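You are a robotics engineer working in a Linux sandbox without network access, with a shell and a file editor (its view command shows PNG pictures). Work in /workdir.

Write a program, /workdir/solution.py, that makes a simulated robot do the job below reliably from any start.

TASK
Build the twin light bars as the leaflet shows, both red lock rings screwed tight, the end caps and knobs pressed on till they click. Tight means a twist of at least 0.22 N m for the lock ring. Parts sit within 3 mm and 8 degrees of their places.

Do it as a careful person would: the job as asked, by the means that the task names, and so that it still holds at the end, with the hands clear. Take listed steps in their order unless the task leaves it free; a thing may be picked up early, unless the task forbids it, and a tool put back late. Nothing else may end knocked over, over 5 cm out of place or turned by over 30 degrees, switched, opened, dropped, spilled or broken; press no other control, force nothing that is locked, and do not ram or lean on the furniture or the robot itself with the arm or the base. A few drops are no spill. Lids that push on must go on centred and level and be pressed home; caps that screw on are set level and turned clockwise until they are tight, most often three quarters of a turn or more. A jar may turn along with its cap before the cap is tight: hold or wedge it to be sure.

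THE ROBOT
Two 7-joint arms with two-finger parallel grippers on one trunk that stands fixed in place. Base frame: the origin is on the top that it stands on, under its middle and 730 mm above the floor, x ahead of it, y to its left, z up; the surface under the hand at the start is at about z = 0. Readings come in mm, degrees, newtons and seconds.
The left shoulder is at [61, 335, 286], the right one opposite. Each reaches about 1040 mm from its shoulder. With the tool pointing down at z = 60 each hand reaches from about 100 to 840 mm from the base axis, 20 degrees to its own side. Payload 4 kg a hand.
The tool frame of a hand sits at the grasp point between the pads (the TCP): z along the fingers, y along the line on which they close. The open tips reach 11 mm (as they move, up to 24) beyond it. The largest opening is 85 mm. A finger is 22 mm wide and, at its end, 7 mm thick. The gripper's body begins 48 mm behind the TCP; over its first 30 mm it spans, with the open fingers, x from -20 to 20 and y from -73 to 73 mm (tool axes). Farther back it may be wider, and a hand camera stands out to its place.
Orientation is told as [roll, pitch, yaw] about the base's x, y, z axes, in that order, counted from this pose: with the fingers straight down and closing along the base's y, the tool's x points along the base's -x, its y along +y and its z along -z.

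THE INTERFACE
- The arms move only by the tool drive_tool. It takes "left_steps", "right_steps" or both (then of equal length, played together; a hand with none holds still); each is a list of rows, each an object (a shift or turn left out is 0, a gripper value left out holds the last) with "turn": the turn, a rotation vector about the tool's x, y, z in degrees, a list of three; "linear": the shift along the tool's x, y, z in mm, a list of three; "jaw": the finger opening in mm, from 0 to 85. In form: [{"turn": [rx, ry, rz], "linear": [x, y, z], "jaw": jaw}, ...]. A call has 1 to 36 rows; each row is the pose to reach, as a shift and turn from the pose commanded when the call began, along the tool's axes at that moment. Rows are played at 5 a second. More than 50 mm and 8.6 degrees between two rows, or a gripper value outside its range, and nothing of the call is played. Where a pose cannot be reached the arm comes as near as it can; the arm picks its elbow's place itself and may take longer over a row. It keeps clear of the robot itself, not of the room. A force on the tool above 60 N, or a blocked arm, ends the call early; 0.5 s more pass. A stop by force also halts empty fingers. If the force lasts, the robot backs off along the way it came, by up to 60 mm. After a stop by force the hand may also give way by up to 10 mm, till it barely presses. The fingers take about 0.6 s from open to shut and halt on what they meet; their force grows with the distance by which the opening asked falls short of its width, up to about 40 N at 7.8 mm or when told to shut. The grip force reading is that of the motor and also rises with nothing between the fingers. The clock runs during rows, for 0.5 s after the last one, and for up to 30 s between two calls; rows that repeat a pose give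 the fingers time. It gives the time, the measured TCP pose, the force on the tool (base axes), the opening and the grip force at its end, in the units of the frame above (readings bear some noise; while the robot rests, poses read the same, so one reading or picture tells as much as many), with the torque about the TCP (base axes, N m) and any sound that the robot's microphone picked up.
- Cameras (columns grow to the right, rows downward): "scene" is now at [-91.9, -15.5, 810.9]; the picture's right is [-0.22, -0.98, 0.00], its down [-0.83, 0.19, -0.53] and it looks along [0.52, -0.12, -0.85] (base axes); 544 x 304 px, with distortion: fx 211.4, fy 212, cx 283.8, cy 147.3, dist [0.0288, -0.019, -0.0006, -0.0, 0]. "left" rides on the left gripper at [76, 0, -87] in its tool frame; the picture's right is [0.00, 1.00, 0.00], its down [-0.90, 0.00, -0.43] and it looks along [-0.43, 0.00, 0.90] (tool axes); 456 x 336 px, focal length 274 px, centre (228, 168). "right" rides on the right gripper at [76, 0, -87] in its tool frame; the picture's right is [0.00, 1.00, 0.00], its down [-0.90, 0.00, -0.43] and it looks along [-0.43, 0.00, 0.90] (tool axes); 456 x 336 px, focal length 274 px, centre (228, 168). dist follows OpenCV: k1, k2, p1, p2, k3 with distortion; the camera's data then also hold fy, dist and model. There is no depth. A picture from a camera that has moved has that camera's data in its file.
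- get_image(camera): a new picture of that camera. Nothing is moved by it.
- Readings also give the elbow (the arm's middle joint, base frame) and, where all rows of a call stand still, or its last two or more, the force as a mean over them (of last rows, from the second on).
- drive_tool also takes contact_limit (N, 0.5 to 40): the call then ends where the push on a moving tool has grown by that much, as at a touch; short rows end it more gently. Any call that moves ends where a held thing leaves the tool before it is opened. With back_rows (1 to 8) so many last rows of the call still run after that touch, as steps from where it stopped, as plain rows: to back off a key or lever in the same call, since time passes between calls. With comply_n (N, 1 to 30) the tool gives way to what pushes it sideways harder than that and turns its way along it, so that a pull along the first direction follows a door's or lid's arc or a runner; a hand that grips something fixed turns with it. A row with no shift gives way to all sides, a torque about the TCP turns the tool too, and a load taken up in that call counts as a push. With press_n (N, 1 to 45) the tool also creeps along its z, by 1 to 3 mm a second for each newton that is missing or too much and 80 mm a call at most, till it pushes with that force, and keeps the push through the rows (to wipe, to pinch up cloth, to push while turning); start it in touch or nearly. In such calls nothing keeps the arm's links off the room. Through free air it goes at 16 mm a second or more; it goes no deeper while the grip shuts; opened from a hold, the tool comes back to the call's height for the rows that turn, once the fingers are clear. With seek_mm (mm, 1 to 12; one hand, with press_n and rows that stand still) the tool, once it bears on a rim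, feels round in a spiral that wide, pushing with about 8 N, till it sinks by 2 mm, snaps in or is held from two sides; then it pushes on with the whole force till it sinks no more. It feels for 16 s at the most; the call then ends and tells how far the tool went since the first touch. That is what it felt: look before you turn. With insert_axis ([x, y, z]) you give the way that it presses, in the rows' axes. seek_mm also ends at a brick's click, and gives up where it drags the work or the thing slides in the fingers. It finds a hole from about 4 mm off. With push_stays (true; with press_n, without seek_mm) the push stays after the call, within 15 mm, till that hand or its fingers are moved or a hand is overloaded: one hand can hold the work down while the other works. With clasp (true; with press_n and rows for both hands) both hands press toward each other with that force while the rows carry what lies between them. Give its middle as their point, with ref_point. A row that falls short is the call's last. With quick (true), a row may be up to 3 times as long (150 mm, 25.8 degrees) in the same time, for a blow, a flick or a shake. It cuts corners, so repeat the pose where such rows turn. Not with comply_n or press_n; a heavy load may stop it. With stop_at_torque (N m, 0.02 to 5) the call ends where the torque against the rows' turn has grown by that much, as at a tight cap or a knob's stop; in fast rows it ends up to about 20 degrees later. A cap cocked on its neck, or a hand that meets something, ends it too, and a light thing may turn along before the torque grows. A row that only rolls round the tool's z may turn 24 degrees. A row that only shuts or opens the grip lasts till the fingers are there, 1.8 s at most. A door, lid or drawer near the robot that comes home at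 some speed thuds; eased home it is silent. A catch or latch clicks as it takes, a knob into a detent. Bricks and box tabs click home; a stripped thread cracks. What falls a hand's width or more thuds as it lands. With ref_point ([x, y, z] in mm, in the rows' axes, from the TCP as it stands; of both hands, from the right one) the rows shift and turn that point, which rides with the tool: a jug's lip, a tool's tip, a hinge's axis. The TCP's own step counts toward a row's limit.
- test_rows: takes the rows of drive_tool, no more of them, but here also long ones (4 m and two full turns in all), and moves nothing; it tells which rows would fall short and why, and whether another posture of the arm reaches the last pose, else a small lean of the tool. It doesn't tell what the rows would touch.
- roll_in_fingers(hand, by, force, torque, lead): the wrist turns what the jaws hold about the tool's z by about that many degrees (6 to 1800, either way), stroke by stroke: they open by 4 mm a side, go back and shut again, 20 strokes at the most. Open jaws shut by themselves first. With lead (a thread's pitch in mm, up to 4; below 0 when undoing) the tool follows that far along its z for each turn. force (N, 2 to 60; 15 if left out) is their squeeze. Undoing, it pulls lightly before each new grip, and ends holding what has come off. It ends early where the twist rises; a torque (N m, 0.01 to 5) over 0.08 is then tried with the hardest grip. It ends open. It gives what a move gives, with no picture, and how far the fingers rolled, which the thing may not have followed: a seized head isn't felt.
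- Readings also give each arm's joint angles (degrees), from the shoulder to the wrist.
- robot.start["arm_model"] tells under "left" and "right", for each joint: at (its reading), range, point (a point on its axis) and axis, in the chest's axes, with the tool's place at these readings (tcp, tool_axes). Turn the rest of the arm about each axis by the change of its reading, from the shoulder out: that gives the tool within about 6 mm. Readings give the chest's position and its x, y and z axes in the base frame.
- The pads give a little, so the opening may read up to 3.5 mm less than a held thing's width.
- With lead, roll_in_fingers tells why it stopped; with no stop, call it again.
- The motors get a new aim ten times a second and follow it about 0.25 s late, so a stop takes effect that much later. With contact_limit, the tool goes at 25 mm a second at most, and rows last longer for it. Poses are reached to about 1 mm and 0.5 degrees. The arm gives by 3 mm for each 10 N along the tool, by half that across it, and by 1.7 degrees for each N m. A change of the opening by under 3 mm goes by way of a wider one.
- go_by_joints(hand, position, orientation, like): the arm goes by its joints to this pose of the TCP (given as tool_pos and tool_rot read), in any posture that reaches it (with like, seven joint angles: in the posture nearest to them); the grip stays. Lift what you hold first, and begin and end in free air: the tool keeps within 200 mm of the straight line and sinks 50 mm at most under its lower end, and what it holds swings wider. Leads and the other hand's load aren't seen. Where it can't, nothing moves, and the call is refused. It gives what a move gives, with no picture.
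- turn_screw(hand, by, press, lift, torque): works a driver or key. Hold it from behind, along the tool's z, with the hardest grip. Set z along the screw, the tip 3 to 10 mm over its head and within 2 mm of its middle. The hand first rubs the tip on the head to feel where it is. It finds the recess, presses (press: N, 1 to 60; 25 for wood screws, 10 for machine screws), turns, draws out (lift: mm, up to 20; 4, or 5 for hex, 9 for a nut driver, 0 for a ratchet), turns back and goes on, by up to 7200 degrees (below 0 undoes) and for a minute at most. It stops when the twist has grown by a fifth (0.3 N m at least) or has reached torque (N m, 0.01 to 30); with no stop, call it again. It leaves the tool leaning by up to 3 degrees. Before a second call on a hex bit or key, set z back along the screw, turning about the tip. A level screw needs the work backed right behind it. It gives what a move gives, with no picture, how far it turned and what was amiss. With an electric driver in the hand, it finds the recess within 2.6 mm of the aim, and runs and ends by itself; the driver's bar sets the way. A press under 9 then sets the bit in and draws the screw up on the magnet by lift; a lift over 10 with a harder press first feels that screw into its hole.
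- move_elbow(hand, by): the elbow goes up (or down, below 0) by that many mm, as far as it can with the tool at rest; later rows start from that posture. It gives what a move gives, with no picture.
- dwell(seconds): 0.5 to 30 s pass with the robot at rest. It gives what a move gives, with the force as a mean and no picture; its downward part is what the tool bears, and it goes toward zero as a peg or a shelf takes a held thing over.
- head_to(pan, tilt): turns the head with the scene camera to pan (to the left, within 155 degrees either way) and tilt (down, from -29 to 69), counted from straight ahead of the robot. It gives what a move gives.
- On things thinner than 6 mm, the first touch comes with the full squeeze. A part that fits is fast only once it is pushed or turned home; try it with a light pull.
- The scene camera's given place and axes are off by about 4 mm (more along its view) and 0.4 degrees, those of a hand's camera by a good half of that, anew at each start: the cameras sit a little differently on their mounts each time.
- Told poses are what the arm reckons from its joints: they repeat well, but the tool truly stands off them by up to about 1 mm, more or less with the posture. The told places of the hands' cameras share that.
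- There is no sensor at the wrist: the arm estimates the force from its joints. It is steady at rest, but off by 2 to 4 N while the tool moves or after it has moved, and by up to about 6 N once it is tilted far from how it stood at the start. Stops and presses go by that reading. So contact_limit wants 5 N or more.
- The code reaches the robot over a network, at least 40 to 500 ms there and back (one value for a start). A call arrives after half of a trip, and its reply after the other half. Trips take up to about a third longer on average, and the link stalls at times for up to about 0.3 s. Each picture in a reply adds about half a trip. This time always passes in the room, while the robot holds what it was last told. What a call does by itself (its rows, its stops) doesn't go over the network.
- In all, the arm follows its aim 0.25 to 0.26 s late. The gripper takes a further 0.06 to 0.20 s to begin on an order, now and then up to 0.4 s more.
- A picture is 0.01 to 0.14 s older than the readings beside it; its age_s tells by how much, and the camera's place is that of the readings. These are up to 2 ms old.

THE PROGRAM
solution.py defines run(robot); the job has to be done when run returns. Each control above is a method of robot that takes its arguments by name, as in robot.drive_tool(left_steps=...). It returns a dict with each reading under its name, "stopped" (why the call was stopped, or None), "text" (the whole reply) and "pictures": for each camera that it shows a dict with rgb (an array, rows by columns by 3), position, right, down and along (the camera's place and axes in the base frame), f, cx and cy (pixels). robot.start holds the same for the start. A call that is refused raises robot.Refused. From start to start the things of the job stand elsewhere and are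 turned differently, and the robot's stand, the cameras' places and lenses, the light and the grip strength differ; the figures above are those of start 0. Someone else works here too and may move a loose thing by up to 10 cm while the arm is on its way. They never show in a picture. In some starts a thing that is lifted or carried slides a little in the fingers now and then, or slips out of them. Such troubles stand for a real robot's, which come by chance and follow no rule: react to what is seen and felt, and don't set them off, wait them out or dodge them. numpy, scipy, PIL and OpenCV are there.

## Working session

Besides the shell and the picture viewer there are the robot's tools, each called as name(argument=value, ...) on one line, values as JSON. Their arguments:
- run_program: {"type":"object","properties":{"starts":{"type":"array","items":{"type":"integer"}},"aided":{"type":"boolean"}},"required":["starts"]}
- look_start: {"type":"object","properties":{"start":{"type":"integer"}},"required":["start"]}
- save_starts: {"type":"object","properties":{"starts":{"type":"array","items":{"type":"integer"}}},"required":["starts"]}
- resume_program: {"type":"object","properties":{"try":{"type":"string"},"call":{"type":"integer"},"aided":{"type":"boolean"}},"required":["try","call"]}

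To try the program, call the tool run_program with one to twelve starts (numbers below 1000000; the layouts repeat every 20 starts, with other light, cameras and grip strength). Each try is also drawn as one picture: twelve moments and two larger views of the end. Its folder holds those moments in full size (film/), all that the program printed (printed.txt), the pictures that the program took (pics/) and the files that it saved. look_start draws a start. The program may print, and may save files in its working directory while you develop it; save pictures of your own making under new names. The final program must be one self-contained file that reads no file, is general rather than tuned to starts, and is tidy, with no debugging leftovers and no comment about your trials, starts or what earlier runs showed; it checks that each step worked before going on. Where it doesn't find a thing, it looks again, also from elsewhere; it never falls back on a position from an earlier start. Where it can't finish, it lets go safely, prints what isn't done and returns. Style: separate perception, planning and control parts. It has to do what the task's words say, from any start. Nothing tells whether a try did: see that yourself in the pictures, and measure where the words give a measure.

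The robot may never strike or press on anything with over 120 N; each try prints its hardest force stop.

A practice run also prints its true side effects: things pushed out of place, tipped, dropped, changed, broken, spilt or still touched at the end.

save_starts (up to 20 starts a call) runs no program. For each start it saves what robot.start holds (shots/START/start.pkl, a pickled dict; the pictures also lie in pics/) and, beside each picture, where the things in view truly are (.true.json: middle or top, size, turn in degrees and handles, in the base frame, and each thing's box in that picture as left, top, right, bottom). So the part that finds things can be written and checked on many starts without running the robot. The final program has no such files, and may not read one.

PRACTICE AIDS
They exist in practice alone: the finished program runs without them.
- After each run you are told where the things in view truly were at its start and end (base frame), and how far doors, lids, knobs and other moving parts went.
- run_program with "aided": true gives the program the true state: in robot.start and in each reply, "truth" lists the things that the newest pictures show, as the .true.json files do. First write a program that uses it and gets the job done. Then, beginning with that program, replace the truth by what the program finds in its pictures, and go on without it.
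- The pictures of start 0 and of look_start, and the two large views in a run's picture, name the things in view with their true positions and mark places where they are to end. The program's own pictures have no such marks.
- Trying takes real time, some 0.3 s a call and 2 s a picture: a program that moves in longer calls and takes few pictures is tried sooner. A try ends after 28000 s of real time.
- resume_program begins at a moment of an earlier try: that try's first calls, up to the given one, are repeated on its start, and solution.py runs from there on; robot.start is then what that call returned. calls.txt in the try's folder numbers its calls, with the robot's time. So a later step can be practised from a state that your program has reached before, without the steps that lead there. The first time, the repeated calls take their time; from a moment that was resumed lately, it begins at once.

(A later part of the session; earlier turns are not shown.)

```bash
cd /workdir; sed -n 1095,1535p solution.py
```

```text
    def overlaps(self, points):
        return self.layers[tuple(cells_of(points).T)] - points[:, 2:]

    def crowding(self, points):
        """A cost for how near these points come to an obstacle or to the robot's own columns."""
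        room = length(points[::5, None, :2] - COLUMNS).min() - COLUMN_RADIUS
        return self.COSTS[(self.overlaps(points) > 0).any(0) | np.less(room, self.MARGINS)].max(initial=0)

    def blocks(self, points):
        return (self.heights[tuple(cells_of(points).T)] > points[:, 2]).any()

    def way(self, side, start, goal, openings, load=None):
        """Poses that take a hand and its load to the goal in an arch over everything.

        An empty hand stays higher than any part could stand, as parts may have been moved.
        """
        points = np.vstack([hand_points(round(opening)) for opening in openings] + ([load.points] if load else []))
        floor = 15 if load or apart(start, goal) < 30 else self.OVER_ALL_PARTS
        route = route_between(side, start, goal)
        bodies = [carry(pose, points) for pose in route]
        lifts = [max(self.overlaps(body)[:, -1].max(), floor - body[:, 2].min()) for body in bodies]
        needed = ndimage.maximum_filter1d([pose[2, 3] + lift for pose, lift in zip(route, lifts)], 5)
        arch = np.minimum(np.maximum.accumulate(needed), np.maximum.accumulate(needed[::-1])[::-1])
        corners = [start] + [raised(pose, max(height - pose[2, 3], 0)) for pose, height in zip(route, arch)] + [goal]
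        legs = [line_between(a, b, 34 if apart(a, b) > 0.1 else 20) for a, b in zip(corners, corners[1:])]
        return sum(legs, [])


LOOK_HEIGHT, HOVER_GAP, HOVER_BACK = 50, 20, 25
PICK_SLACK, TIGHT_SLACK = 16, 8
MOST_LEAN, TIP_GAP = 62, 1.5
DETOUR_COST, RETRY_COST = 15, 30


def grip_on(kind, yaw=0, tilt=0):
    """The usual grip of an upright part, with the pads as deep at any tilt of the tool."""
    pinch = tip_reach(kind.width) - 4
    lowest = 4 * np.cos(np.radians(tilt)) + 11 * abs(np.sin(np.radians(tilt)))
    tool = tool_pose(0, 0, kind.grip_height - pinch - 4 + lowest, yaw, tilt) @ pose_of((0, 0, -pinch))
    return Load(kind, inverse(tool), kind.width)


@lru_cache
def all_grips(kind):
    """Every way to hold a part (across its axis, by its ends or aslant), each with a cost for how slight it is."""
    pinches = [(0, tool_pose(0, 0, z, yaw, tilt), width) for z, yaw, width in kind.holds for tilt in range(0, 360, 15)]
    by_ends = product([0], (90, -90), range(0, kind.symmetry or 1, 90))
    aslant = product([DETOUR_COST], (30, -30, 60, -60), (60, 90, 120))
    for cost, turn, tilt in (*by_ends, *aslant):
        tool = pose_of(kind.middle, (turn, 0, 0)) @ tool_pose(0, 0, 0, 0, tilt)
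        pinches.append((cost, tool, 2 * np.abs(carry(inverse(tool), kind.shape.corners)[:, 1]).max()))
    grips = [(0, grip_on(kind, yaw)) for yaw in (0, 180)]
    for (cost, tool, width), aside, depth in product(pinches, (0, 4, -4), (3, 8)):
        held = inverse(tool @ pose_of((aside, 0, depth - tip_reach(width))))
        if width < WIDE_OPEN - 5 and carry(held, kind.shape.corners)[:, 2].min() > -45:
            grips.append((cost + (10 - depth) / 2 + abs(aside) / 8 + width / 30, Load(kind, held, width)))
    return grips


@lru_cache
def spins(step):
    """The turns about z by all multiples of a step."""
    return np.array([upright(yaw=yaw) for yaw in range(0, 360, step)])


def alike(kind, pose):
    """The poses that are the same to a part as this one."""
    return pose @ spins(kind.symmetry or 10)


def handy(tool):
    """Whether a tool points more or less down, closes more or less on the level and has its camera off the table."""
    return -tool[2, 2] > np.cos(np.radians(MOST_LEAN)) and abs(tool[2, 1]) < 0.3 and tool[2] @ CAMERA_MOUNT[:, 3] > 35


def tip_height(tool, opening):
    return carry(tool, finger_hulls(opening)[:2])[..., 2].min()


def ways_down(load):
    """The ways to set a load on the table at the origin, as (cost, its pose), from the cheapest up.

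    A squat part may be let go with a slight lean, from which it settles on its base.
    """
    turns = [(0, (0, 0, 0))] + [(2 * DETOUR_COST, turn) for turn in 90 * np.vstack([np.eye(3)[:2], -np.eye(3)[:2]])]
    if load.kind.height <= 30:
        turns += [(4, turn / 5) for _, turn in turns[1:]]
    if load.kind is TUBE:
        turns.append((0, (0, 180, 0)))
    ways = []
    for cost, turn in turns:
        pose = pose_of(turn=turn) @ pose_of(-load.kind.middle)
        pose = raised(pose, -carry(pose, load.kind.shape.corners)[:, 2].min())
        tool = pose @ inverse(load.pose)
        fall = max(TIP_GAP - tip_height(tool, load.width), 0)
        if handy(tool) and fall < 200 / load.kind.height:
            ways.append((cost + fall + lean_of(tool @ DOWN) / 8, raised(pose, fall)))
    return sorted(ways, key=lambda way: way[0])


def ways_up(part):
    """The ways to take a part as it lies, as (least cost with setting it down, grip, tool poses, their costs)."""
    kind, ways = part.kind, []
    poses = part.pose @ spins(kind.symmetry if kind.symmetry and part.stands or kind is BATTERY else 15)
    for slightness, load in all_grips(kind):
        tools = poses @ inverse(load.pose)
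        grasps = [tool for tool in tools if handy(tool) and tip_height(tool, load.width) > TIP_GAP]
        costs = [slightness + lean_of(tool @ DOWN) / 8 + 10 * abs(tool[2, 1]) for tool in grasps]
        downs = ways_down(load) if grasps else []
        if downs:
            ways.append((min(costs) + downs[0][0], load, grasps, costs))
    return sorted(ways, key=lambda way: way[0])


@dataclass
class Move:
    """A way to take a part to a goal: the arm, how it holds the part, and the tool's pose at both ends."""
    cost: float = np.inf
    side: str = None
    load: Load = None
    release: np.ndarray = None
    grasp: np.ndarray = None
    part: Part = None
    opening: float = 0  # of the fingers as they come down around the part
    seat: Part = None  # none where the goal is a free spot on the table


class Planner:
    """Chooses parts, arms and grips that are in reach and keep the hand clear."""

    def __init__(self, bench):
        self.bench = bench
        self.tried = []  # (side, tool pose) that the present step has used without getting done

    def terrain(self, without=None):
        return Terrain(self.bench.clutter, [part for part in self.bench.known() if part is not without])

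    def terrain_at(self, seat):
        """The obstacles around a seat, without what stands on it or under it."""
        bench = self.bench
        beside = [other.placed(bench.plinth.pose) for other in bench.fitted if other not in bench.below(seat)]
        return Terrain(bench.clutter, beside + bench.loose)

    def effort(self, side, tool, terrain, rise):
        """A cost for an arm to come down to a tool pose and to rise from it again."""
        posture = Posture(side, tool)
        if terrain.blocks(posture.forearm_points()):
            return np.inf
        tries = sum(side == other_side and length((tool - other)[:3, 3]) < 60 and angle_between(tool, other) < 25
                    for other_side, other in self.tried)
        return max(posture.strain(), Posture(side, raised(tool, rise)).strain()) + RETRY_COST * tries

    def easiest(self, side, tools, terrain, opening, rise=LOOK_HEIGHT, surcharges=0):
        """The cost and the index of the easiest of these poses for an arm to come down to."""
        efforts = np.array([self.effort(side, tool, terrain, rise) for tool in tools]) + surcharges
        best = np.inf, 0
        for index in np.argsort(efforts):
            if efforts[index] < best[0]:
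                best = min(best, (efforts[index] + terrain.crowding(carry(tools[index], hand_points(opening))), index))
        return best

    # ---- Moves

    def to_seat(self, seat):
        """The cheapest move of a standing part to this seat."""
        kind, goal, best = seat.kind, self.bench.plinth.pose @ seat.pose, Move()
        terrains = {part: self.terrain(without=part) for part in self.bench.loose if part.kind is kind and part.stands}
        at_seat, rise, opening = self.terrain_at(seat), kind.entry + HOVER_GAP, kind.width + PICK_SLACK
        yaws = {ADAPTER: range(0, 90, 15), BATTERY: (0, 180)}.get(kind, (0,))
        for tilt, yaw, side in product((0, 10, -10, 20, -20, 30, -30, 40, -40), yaws, SIDES):
            if abs(tilt) / 4 + 1 > best.cost:
                break
            load = grip_on(kind, yaw, tilt)
            releases = alike(kind, goal) @ inverse(load.pose)
            placing, release = self.easiest(side, releases, at_seat, kind.width + TIGHT_SLACK, rise)
            for part, terrain in terrains.items():
                grasps = alike(kind, part.pose) @ inverse(load.pose)
                picking, grasp = self.easiest(side, grasps, terrain, opening, max(goal[2, 3] + rise, 130))
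                cost = picking + placing + abs(tilt) / 4 + apart(part.pose, goal) / 200
                if cost < best.cost:
                    best = Move(cost, side, load, releases[release], grasps[grasp], part, opening, seat)
        return best

    def free_spots(self, terrain):
        """A few places in the work area with the most room around them, each with a cost."""
        room = CELL * ndimage.distance_transform_edt(terrain.heights < 0)
        costs = (80 - room).clip(0) / 10 + length((GRID - (330, 0)) / (100, 200))
        costs[self.bench.work_area == 0] = np.inf
        spots = []
        for _ in range(5):
            cell = np.unravel_index(costs.argmin(), costs.shape)
            spots.append((costs[cell], GRID[cell]))
            costs[length(GRID - GRID[cell]) < 90] = np.inf
        return [(cost - spots[0][0], spot) for cost, spot in spots if cost < np.inf]

    def righting_cost(self, goal, terrain):
        """A cost for taking up a part that lies like this with a leaning tool, so as to stand it up."""
        heading = np.degrees(np.arctan2(goal[1, 2], goal[0, 2]))
        tools = [tool_pose(*goal[:2, 3], 28, heading + turn, tilt) for turn, tilt in ((0, 45), (180, -45))]
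        return min(self.easiest(side, tools, terrain, 40)[0] for side in SIDES)

    def landing(self, side, load, terrain, spots, limit=np.inf):
        """The cheapest way under a limit for an arm to set its load down on one of the spots."""
        best = Move(limit)
        for (way_cost, rest), (spot_cost, spot) in product(ways_down(load), spots):
            if way_cost + spot_cost + 1 > best.cost:
                continue
            goals = upright(*spot) @ spins(30) @ rest
            surcharges = [way_cost + spot_cost + terrain.crowding(Part(load.kind, goal).points)
                          + (self.righting_cost(goal, terrain) if abs(rest[2, 2]) < 0.5 else 0) for goal in goals]
            releases = goals @ inverse(load.pose)
            cost, index = self.easiest(side, releases, terrain, load.width + PICK_SLACK, 130, surcharges)
            if cost < best.cost:
                best = Move(cost, side, load, releases[index])
        return best

    def put_down(self, side, load):
        terrain = self.terrain()
        return self.landing(side, load, terrain, self.free_spots(terrain))

    def set_aside(self, part):
        """The cheapest move of a part to a free spot: upright, or else so that the next move can right it."""
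        terrain = self.terrain(without=part)
        spots, best = self.free_spots(terrain), Move()
        for (least, load, grasps, costs), side in product(ways_up(part), SIDES):
            if least + 3 > best.cost:
                break
            opening = min(load.width + TIGHT_SLACK + 2, WIDE_OPEN)
            picking, grasp = self.easiest(side, grasps, terrain, opening, 130, costs)
            move = self.landing(side, load, terrain, spots, best.cost - picking - 1) if picking < np.inf else Move()
            if move.side:
                best = replace(move, cost=picking + move.cost, grasp=grasps[grasp], part=part, opening=opening)
        return best

    def first_aside(self, parts):
        """The move that sets aside the first of these parts that can be taken."""
        return next((move for move in map(self.set_aside, parts) if move.side), Move())

    def next_move(self, seat):
        """The move that serves this seat best. Fallen parts are stood up first, and parts in the way are set aside."""
        loose = self.bench.loose
        wanted = [part for part in loose if part.kind is seat.kind]
        move = self.first_aside(sorted((part for part in loose if not part.stands), key=lambda part: -part.middle[2]))
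        if move.side:
            return move
        move = self.to_seat(seat)
        for detour in map(self.set_aside, wanted) if move.cost > 3 * DETOUR_COST else ():
            move = min(move, replace(detour, cost=detour.cost + 2 * DETOUR_COST), key=lambda move: move.cost)
        if move.side or not wanted:
            return move
        gaps = {part: min(length(part.middle - other.middle) for other in wanted) for part in loose}
        return self.first_aside(sorted((part for part in loose if 0 < gaps[part] < 130), key=gaps.get))

    # ---- Places to look and to work from

    def close_lookouts(self, spot):
        """An arm, and tool poses from which its camera sees a spot from near by and from all sides."""
        terrain = self.terrain()
        floor = DECK + 30 + max(kind.height * (self.bench.lacking(kind) > 0) for kind in KINDS)
        plans = {side: [] for side in SIDES}
        for quarter in range(0, 360, 90):
            tools, costs = [], []
            for turn, (slant, tilt), distance in product((0, -30, 30), ((35, 0), (35, -20), (15, 0), (15, 20)),
                                                         (180, 220, 280, 360, 440)):
                tool = tool_pose(0, 0, 0, quarter + turn, tilt)
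                eye = carry(tool_pose(*spot, quarter + turn, -slant), (0, 0, -distance))
                tools.append(shifted(tool, eye - (tool @ CAMERA_MOUNT)[:3, 3]))
                hidden = terrain.blocks(np.linspace(spot, eye, 60)[8:])
                costs.append(distance / 50 + abs(turn) / 60 - slant / 20 + 8 * hidden + 99 * (tools[-1][2, 3] < floor))
            for side in SIDES:
                cost, index = self.easiest(side, tools, terrain, WIDE_OPEN, 20, costs)
                if cost < 20:
                    plans[side].append((cost - 20, tools[index]))
        side = min(plans, key=lambda side: sum(cost for cost, _ in plans[side]))
        return side, sorted((tool for _, tool in plans[side]), key=lambda tool: Posture(side, tool).roll)

    def label_lookout(self, battery):
        """An arm and a tool pose that see one long side of the battery, with a frame in which that side faces -y."""
        options = [(frame @ tool_pose(0, -25, 95, yaw, tilt), frame)
                   for frame, yaw, tilt in product(battery.pose @ spins(180), (90, 60, 120), (0, -20))]
        tools, terrain = [tool for tool, _ in options], self.terrain()
        _, index, side = min((*self.easiest(side, tools, terrain, WIDE_OPEN), side) for side in SIDES)
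        return side, *options[index]

    def over_seat(self, seat, near_side):
        """An arm and its easiest grasp from straight above on a part that is on its seat."""
        tools = alike(seat.kind, self.bench.plinth.pose @ seat.pose) @ inverse(grip_on(seat.kind).pose)
        terrain, opening = self.terrain_at(seat), seat.kind.width + TIGHT_SLACK
        _, index, side = min((*self.easiest(side, tools, terrain, opening, surcharges=3 * (side != near_side)), side)
                             for side in SIDES)
        return side, tools[index]


# =============================================================================
# Control
# =============================================================================


class Setback(Exception):
    """A step did not go as planned."""


class Hindered(Setback):
    """An arm has not got to a pose."""


class OutOfReach(Hindered):
    """An arm cannot get to a pose from its present posture."""


class Arm:
    """One arm with its gripper and its camera."""

    def __init__(self, robot, side, sounds):
        self.robot, self.side, self.sounds = robot, side, sounds
        self.mount = CAMERA_MOUNT
        self.load = None
        self.read(robot.start)
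        self.aim = self.pose

    def read(self, reply):
        """Takes the readings from a reply, and gives the reason if its call was stopped."""
        def reading(name):
            return np.array(reply[f"{self.side}_{name}"], float)

        turn = Rotation.from_euler("xyz", reading("tool_rot"), degrees=True).as_rotvec(degrees=True)
        self.pose = pose_of(reading("tool_pos"), turn) @ DOWN
        self.opening, self.joints, self.elbow = float(reading("width")), reading("joint angles"), reading("elbow")
        self.sounds += [line[6:].strip() for line in reply["text"].splitlines() if line.startswith("heard:")]
        return reply["stopped"]

    def holds_load(self):
        return self.load is not None and self.opening > self.load.width - 4

    def rows(self, poses, **more):
        steps = [inverse(self.aim) @ pose for pose in poses]
        return {f"{self.side}_steps": [{"linear": step[:3, 3].tolist(), "turn": turn_of(step).tolist(), **more}
                                       for step in steps]}

    def can_follow(self, *legs):
        """Whether the arm can go through these lists of poses, as far as that can be tested."""
        skip = sum(map(len, legs)) // 30 + 1
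        try:
            reply = self.robot.test_rows(**self.rows([pose for leg in legs for pose in leg[::-skip][::-1]]))
        except self.robot.Refused:
            return True
        return "fall short" not in reply["text"]

    def drive(self, poses, jaw=None, **options):
        """Plays the poses as rows, and gives the reason if that was stopped."""
        for first in range(0, len(poses), 36):
            batch = poses[first:first + 36]
            rows = self.rows(batch) if jaw is None else self.rows(batch, jaw=float(min(jaw, WIDE_OPEN)))
            reply = self.robot.drive_tool(**rows, **options)
            stopped = self.read(reply)
            short = length((self.pose - batch[-1])[:3, 3]) > 8 or angle_between(self.pose, batch[-1]) > 3
            self.aim = self.pose if stopped or short else batch[-1]
            if self.load and (not self.holds_load() or "left the tool" in str(stopped)):
                raise Setback(f"the {self.load.kind.name} slipped out of the fingers")
            if stopped:
                return stopped
            if short and "out of reach" in reply["text"]:
                raise OutOfReach(f"the {self.side} arm fell short")
            if short:
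                raise Hindered(f"the {self.side} arm was held back")
        return None

    def move(self, poses, jaw=None, **options):
        """Plays the poses and comes to rest; any stop is a setback."""
        easing = line_between(([self.aim] + poses)[-2], poses[-1], 7)
        stopped = self.drive(poses[:-1] + easing + poses[-1:], jaw, **options)
        if stopped:
            raise Hindered(stopped)

    def slide(self, goal, stride=15, **options):
        """Goes straight to a pose."""
        self.move(line_between(self.aim, goal, stride), **options)

    def rise(self, height):
        """Goes straight up, as far as the arm reaches."""
        with suppress(OutOfReach):
            self.slide(raised(self.aim, height))

    def travel(self, goal, terrain, jaw=None):
        """Goes over all obstacles to the goal."""
        openings = {self.opening, self.opening if jaw is None else jaw}
        self.move(terrain.way(self.side, self.aim, goal, openings, self.load), jaw)

    def awkward(self):
        """Whether the shoulder, the elbow or the wrist has drifted toward its limits."""
        swivel = Posture(self.side, self.pose).swivel(self.elbow)
        return self.joints[[1, 5]].min() < 6 or np.abs(self.joints[[0, 2, 4]]).max() > 135 or not -45 < swivel < 65

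    def unwind(self, pose):
        """Goes by the joints into the usual posture, with the tool pointing down at this pose.

        Where the tool would swing too wide on that way, the wrist is straightened first.
        """
        for _ in range(3):
            with suppress(self.robot.Refused):
                self.read(self.robot.go_by_joints(hand=self.side, position=pose[:3, 3].tolist(),
                                                  orientation=[0, 0, float(yaw_of(pose @ DOWN))], like=PARKED_JOINTS))
                self.aim = self.pose
                return
            with suppress(OutOfReach):
                self.slide(straightened(self.aim, self.elbow), 30)

    def push(self, goal, stride, force):
        """Goes toward a pose till something pushes back with this force."""
        with suppress(OutOfReach):
            self.drive(line_between(self.aim, goal, stride), contact_limit=force)

    def roll(self, torque):
        """Screws on what is between the fingers for a while, and gives the reason if that was stopped."""
        reply = self.robot.roll_in_fingers(hand=self.side, by=1500, force=25, torque=torque, lead=THREAD_LEAD)
        stopped = self.read(reply)
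        self.aim = self.pose
        return stopped

    def set_jaw(self, opening):
        self.drive([self.aim], opening)

    def let_go(self, slack):
        opening, self.load = self.load.width + slack, None
        self.set_jaw(opening)

    def look(self):
        """Takes a picture; it also tells the tool's pose more finely than the readings do."""
        reply = self.robot.get_image(camera=self.side)
        view = View(reply["pictures"][self.side], self.mount, self.opening)
        self.aim = view.tool
        return view


class Builder:
    """Does the job step by step, with one arm at a time."""
    TRIES = 20

    def __init__(self, robot):
        self.robot = robot
        self.sounds = []
```

```bash
cd /workdir; sed -n 1535,1893p solution.py
```

```text
        self.sounds = []
        self.arms = {side: Arm(robot, side, self.sounds) for side in SIDES}
        self.arm = self.arms["left"]
        self.bench = Bench()
        self.planner = Planner(self.bench)
        self.first_rounds, self.rounds = [], 0
        self.way_back = Move()  # returns the load to where it was taken from

    # ---- Getting about

    def go(self, goal, jaw=None):
        """Takes the working hand to a pose; where its arm meets a limit, once more from the usual posture."""
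        terrain = self.planner.terrain()
        try:
            with suppress(OutOfReach):
                self.arm.travel(goal, terrain, jaw)
                return
            self.park(self.arm)
            self.arm.travel(goal, terrain, jaw)
        except Hindered:
            self.planner.tried.append((self.arm.side, goal))
            raise

    def park(self, arm):
        """Takes an arm out of the way and into its usual posture."""
        goal = raised(own_side(arm.side, *PARKED), arm.load.kind.height if arm.load else 0)
        if apart(arm.aim, goal) > 10:
            try:
                arm.travel(goal, self.planner.terrain())
            except OutOfReach:
                arm.rise(max(goal[2, 3] - arm.aim[2, 3], 0))
        if np.abs(arm.joints - PARKED_JOINTS).max() > 30 or arm.awkward() or apart(arm.aim, goal) > 10:
            arm.unwind(goal)

    def use(self, side):
        """Makes this arm the working one, in a good posture and with the other one out of its way."""
        for other in SIDES.keys() - {side}:
            self.park(self.arms[other])
        self.arm = self.arms[side]
        if self.arm.awkward():
            self.park(self.arm)

    # ---- Looking around

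    def look_from(self, tool):
        """A picture from a pose, or from as near to it as the arm comes."""
        with suppress(OutOfReach):
            self.go(tool, WIDE_OPEN)
        return self.arm.look()

    def look_around(self, steps):
        """Rounds of pictures of the whole table: one round for each step aside from the lookouts."""
        rounds = [[] for _ in steps]
        for side in SIDES:
            self.use(side)
            for (x, y, *rest), (views, (dx, dy)) in product(LOOKOUTS, zip(rounds, steps)):
                views.append(self.look_from(own_side(side, x + dx, y + dy, *rest)))
        return rounds

    def calibrate(self, side):
        """Finds a camera's true place on its hand by looking at the plinth from several sides."""
        self.use(side)
        x, y = self.bench.plinth.pose[:2, 3]
        tools = [tool_pose(x - 20, y, z, SIDES[side] * yaw) for yaw, z in ((0, 190), (90, 160), (180, 140), (250, 170))]
        mount = self.bench.calibrate([self.look_from(tool) for tool in tools])
        if mount is None:
            raise Setback("the plinth is not seen clearly")
        self.arm.mount = mount

    def get_bearings(self):
        """Finds the plinth, the cameras' places, the parts and the obstacles; from other places at each try."""
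        self.use("right")
        steps = np.add(STEREO_STEPS, (-15 * (self.rounds % 3), 20 * (self.rounds % 2)))
        self.rounds += 1
        rounds = self.look_around(steps)
        if not self.bench.find_plinth(rounds):
            raise Setback("the plinth is not found")
        for side in reversed(SIDES):
            self.calibrate(side)
        for views in rounds:
            for view, (side, _) in zip(views, product(SIDES, LOOKOUTS)):
                view.pose = view.tool @ self.arms[side].mount
        self.bench.take_stock(rounds[0])
        for view in sum(rounds, []):
            view.cache.clear()
        self.bench.map_clutter(rounds)
        self.first_rounds = list(zip(steps, rounds))
        return True

    def inspect(self, kind, spot):
        """Looks closely for a missing part around a spot, and tells whether it is there."""
        side, tools = self.planner.close_lookouts(spot)
        self.use(side)
        return len(tools) > 1 and self.bench.identify([self.look_from(tool) for tool in tools], kind, spot)

    def take_stock(self, seat):
        """Checks all parts' places, and searches for the parts that are missing; from other places each time."""
        step, first_views = self.first_rounds[self.rounds % len(self.first_rounds)]
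        self.rounds += 1
        views, = self.look_around([step])
        self.bench.review(views)
        if seat in self.bench.fitted or self.bench.lacking(seat.kind):
            self.come_over(seat)
        for kind in KINDS:
            for spot in self.bench.suspects(views, first_views, kind) if self.bench.lacking(kind) else ():
                if self.bench.lacking(kind):
                    self.inspect(kind, spot)

    # ---- Picking up and putting down

    def locate(self, part, least=1.0):
        """Looks at a loose part and brings its pose up to date; it is a setback if it has gone."""
        if self.bench.locate(self.arm.look(), part) < least:
            self.bench.forget(part)
            raise Setback(f"the {part.kind.name} is not where it was")

    def read_label(self, battery):
        """Turns the battery's frame so that its print faces -y, toward the knobs as the leaflet has it."""
        side, lookout, battery.pose = self.planner.label_lookout(battery)
        self.use(side)
        self.go(lookout, WIDE_OPEN)
        self.locate(battery)
        if not shows_label(self.arm.look(), battery.pose):
            battery.pose = battery.pose @ upright(yaw=180)

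    def rehearse(self, move):
        """Whether the working arm can make the whole move from its present posture."""
        above, terrain = raised(move.grasp, LOOK_HEIGHT), self.planner.terrain(without=move.part)
        return self.arm.can_follow(terrain.way(move.side, self.arm.aim, above, [move.opening]), [move.grasp],
                                   terrain.way(move.side, move.grasp, move.release, [move.load.width], move.load))

    def approach(self, seat):
        """Brings an open hand over the next part to move, and gives the move as a close look bears it out."""
        for part in self.bench.loose:
            if part.kind is seat.kind is BATTERY and part.stands:
                self.read_label(part)
        for _ in range(10):
            move = self.planner.next_move(seat)
            if move.side is None:
                raise Setback(f"no {seat.kind.name} is found within reach")
            self.use(move.side)
            self.planner.tried.append((move.side, move.grasp))
            if not self.rehearse(move):
                self.planner.tried.append((move.side, move.release))
                continue
            planned = copy(move.part)
            self.go(raised(move.grasp, LOOK_HEIGHT), move.opening)
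            self.locate(move.part)
            if length(move.part.middle - planned.middle) < 5 and angle_between(move.part.pose, planned.pose) < 12:
                return replace(move, grasp=move.part.pose @ inverse(planned.pose) @ move.grasp)
            self.planner.tried.pop()
        raise Setback(f"no way is found to take the {seat.kind.name}")

    def pick(self, move):
        """Comes down around the part, notes how it sits between the fingers, and grips it."""
        arm, part, load = self.arm, move.part, copy(move.load)
        arm.slide(raised(move.grasp, LOOK_HEIGHT - 5))
        arm.slide(move.grasp, 5, contact_limit=12)
        self.locate(part, least=0.3)
        seen = inverse(arm.aim) @ part.pose
        offset = (seen - load.pose)[:3, 3]
        if part.stands and length(offset) > 5:
            raise Setback(f"the {part.kind.name} has moved")
        load.pose = shifted(load.pose, offset * (1, 0, 1))
        if part.kind is ADAPTER:
            load.pose = load.pose @ upright(yaw=wrapped(yaw_of(inverse(load.pose) @ seen), 90))
        self.bench.forget(part)
        arm.set_jaw(0)
        if move.seat is None and arm.opening > 10:
            load.width = min(load.width, arm.opening)  # a part that is pinched aslant may turn
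        if not -3.6 < arm.opening - load.width < 2:
            arm.set_jaw(move.opening)
            raise Setback(f"the {part.kind.name} is not properly in the fingers")
        arm.load, self.way_back = load, replace(move, release=move.grasp)

    def put_down(self, move):
        """Sets the load gently on the table, and looks how it has come to rest."""
        arm, goal = self.arm, Part(move.load.kind, move.release @ move.load.pose)
        self.go(raised(move.release, 2 * HOVER_GAP))
        doubt = 0.5 if follow_load(arm.look(), arm.load) else 1.5 * HOVER_GAP
        release = goal.pose @ inverse(arm.load.pose)
        arm.slide(raised(release, doubt + 8), 6)
        arm.push(raised(release, -doubt), 1.5, 6)
        arm.let_go(PICK_SLACK)
        self.bench.forget(goal)
        arm.rise(Terrain.OVER_ALL_PARTS - tip_height(arm.aim, move.load.width))
        return self.inspect(goal.kind, goal.middle)

    # ---- Fitting

    def watch_load(self):
        """A picture with the load in it; it is a setback if the load has slid."""
        view = self.arm.look()
        if not follow_load(view, self.arm.load):
            raise Setback(f"the {self.arm.load.kind.name} has slid in the fingers")
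        return view

    def line_up(self, move):
        """Brings the load just over its seat, and gives the tool's pose with the load seated."""
        def seated(place):
            tools = alike(kind, place) @ inverse(self.arm.load.pose)
            return min(tools, key=lambda tool: angle_between(move.release, tool))

        kind = move.seat.kind
        goal = seated(self.bench.plinth.pose @ move.seat.pose)
        self.go(shifted(raised(goal, kind.entry + HOVER_GAP), goal[:3, 0] * (-HOVER_BACK, -HOVER_BACK, 0)))
        view = self.watch_load()
        place = self.bench.sight(view.without(self.arm.load.placed(view.tool).hulls()), move.seat)
        if place is None:
            raise Setback(f"the seat of the {kind.name} is not seen")
        self.arm.slide(raised(seated(place), kind.entry + HOVER_GAP - 4))
        self.arm.slide(raised(seated(place), kind.entry + 5), 4, contact_limit=12)
        self.watch_load()
        return seated(place)

    def clicked(self):
        """Whether a catch has been heard to take in this step, and not to let go since."""
        heard = " ".join(self.sounds)
        return heard.rfind("snap") > heard.rfind("pop")

    def push_home(self, kind, goal):
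        """Lowers the load onto its seat, and tells whether it has gone in."""
        landing = raised(goal, THREAD_LENGTH if kind is RING else 0)
        for force in (8, 14) if kind.clicks else (8,):
            self.arm.push(raised(landing, -12), 2.8 if kind is TUBE else 1.5, force)
            gap = self.arm.pose[2, 3] - landing[2, 3]
            if self.clicked() or gap > kind.entry - 4:
                break
        return self.clicked() or -5 < gap < (SEATED if kind is RING else 2.5)

    def insert(self, move):
        """Puts the load on its seat; where it catches on the way in, tries again a little to the side."""
        arm, kind = self.arm, move.seat.kind
        for x, y, yaw in ((0, 0, 0), (0, 0, 0), (0.9, 0, 4), (-0.9, 0, -4), (0, 0.9, -4), (0, -0.9, 4)):
            goal = self.line_up(move) @ arm.load.pose @ upright(x, y, 0, yaw) @ inverse(arm.load.pose)
            arm.slide(raised(goal, kind.entry + 3))
            if self.push_home(kind, goal):
                break
        else:
            raise Setback(f"the {kind.name} does not go onto its seat")
        arm.let_go(TIGHT_SLACK)
        self.bench.fitted.append(move.seat)
        arm.rise(LOOK_HEIGHT)

    def come_over(self, seat):
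        """Looks at a seat from straight above, and gives the tool's pose for the usual grip on the part there."""
        side, tool = self.planner.over_seat(seat, self.arm.side)
        self.use(side)
        self.go(raised(tool, LOOK_HEIGHT), seat.kind.width + TIGHT_SLACK)
        view, before = self.arm.look(), self.bench.plinth.pose
        self.bench.follow_plinth(view.without(seat.placed(before).hulls(), 6))
        self.bench.check_seat(view, seat)
        return self.bench.plinth.pose @ inverse(before) @ tool

    def press(self, seat, tool):
        """Presses a knob or a cap home with the shut fingertips."""
        on_top = raised(tool, seat.kind.height + tip_reach(0) - seat.kind.grip_height)
        self.arm.set_jaw(0)
        self.arm.slide(raised(on_top, seat.kind.entry + 3), 6)
        for force in (10, 20):
            if not self.clicked():
                self.arm.push(raised(on_top, -12), 1.5, force)
        home = self.clicked() or self.arm.pose[2, 3] < on_top[2, 3] + 1
        self.arm.rise(LOOK_HEIGHT - seat.kind.height)
        self.arm.set_jaw(seat.kind.width + TIGHT_SLACK)
        if not home:
            raise Setback(f"the {seat.kind.name} does not click home")

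    def tighten(self, tool):
        """Screws a lock ring down till it takes well over the twist asked for."""
        self.arm.slide(raised(tool, THREAD_LENGTH - 1), 5, contact_limit=12)
        for _ in range(4):
            stopped = self.arm.roll(1.6 * TIGHT_TWIST)
            if stopped or self.arm.pose[2, 3] < tool[2, 3] - SEATED:
                break
        self.arm.rise(LOOK_HEIGHT)
        if "torque asked for" not in str(stopped):
            raise Setback("the lock ring has not come tight")

    def make_fast(self, seat):
        """Makes sure that a part is on its seat, and screws or presses it home if it is of that sort."""
        tool = self.come_over(seat)
        if seat not in self.bench.fitted:
            raise Setback(f"the {seat.kind.name} is not on its seat")
        self.planner.tried.append((self.arm.side, tool))
        if seat.kind is RING:
            self.tighten(tool)
        elif seat.kind.clicks:
            self.press(seat, tool)

    def advance(self, seat):
        """Makes the next move toward filling a seat, and tells whether its part is fitted and fast."""
        fast = False
        if seat not in self.bench.fitted:
            move = self.approach(seat)
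            self.pick(move)
            if move.seat is None:
                if not self.put_down(move):
                    raise Setback(f"the {move.part.kind.name} has not stayed where it was put")
                return False
            self.insert(move)
            fast = self.clicked() if seat.kind.clicks else seat.kind is not RING
        if not fast:
            self.make_fast(seat)
        if self.bench.check_seat(self.arm.look(), seat) > SEATED:
            raise Setback(f"the {seat.kind.name} is not down on its seat")
        return True

    # ---- The whole job

    def free_hand(self):
        """Sets down what the working hand holds, or lifts the empty hand clear."""
        arm = self.arm
        if arm.holds_load():
            move = self.planner.put_down(arm.side, arm.load)
            self.put_down(move if move.side else self.way_back)
        else:
            if arm.load:
                self.bench.forget(arm.load.placed(arm.pose))
                arm.let_go(TIGHT_SLACK)
            arm.rise(np.clip(340 - arm.aim[2, 3], 0, 2 * LOOK_HEIGHT))

    def persist(self, step, recover=None):
        """Repeats a step till it tells that it is done; after a setback, frees the hand and recovers first."""
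        troubled = False
        self.planner.tried.clear()
        self.sounds.clear()
        for _ in range(self.TRIES):
            try:
                if troubled:
                    self.free_hand()
                if troubled and recover:
                    recover()
                troubled = False
                if step():
                    return True
            except (Setback, self.robot.Refused) as setback:
                print(f"Setback: {setback}.")
                troubled = True
        return False

    def withdraw(self):
        self.free_hand()
        self.park(self.arm)
        return True

    def build(self):
        """Does the job as far as it can, and gives the seats that are left."""
        left = list(SEATS)
        if self.persist(self.get_bearings):
            while left and self.persist(partial(self.advance, left[0]), partial(self.take_stock, left[0])):
                left.pop(0)
        self.persist(self.withdraw)
        return left


def run(robot):
    left = Builder(robot).build()
    print(f"Not done: {', '.join(seat.kind.name for seat in left)}." if left else "The twin light bars are built.")
```

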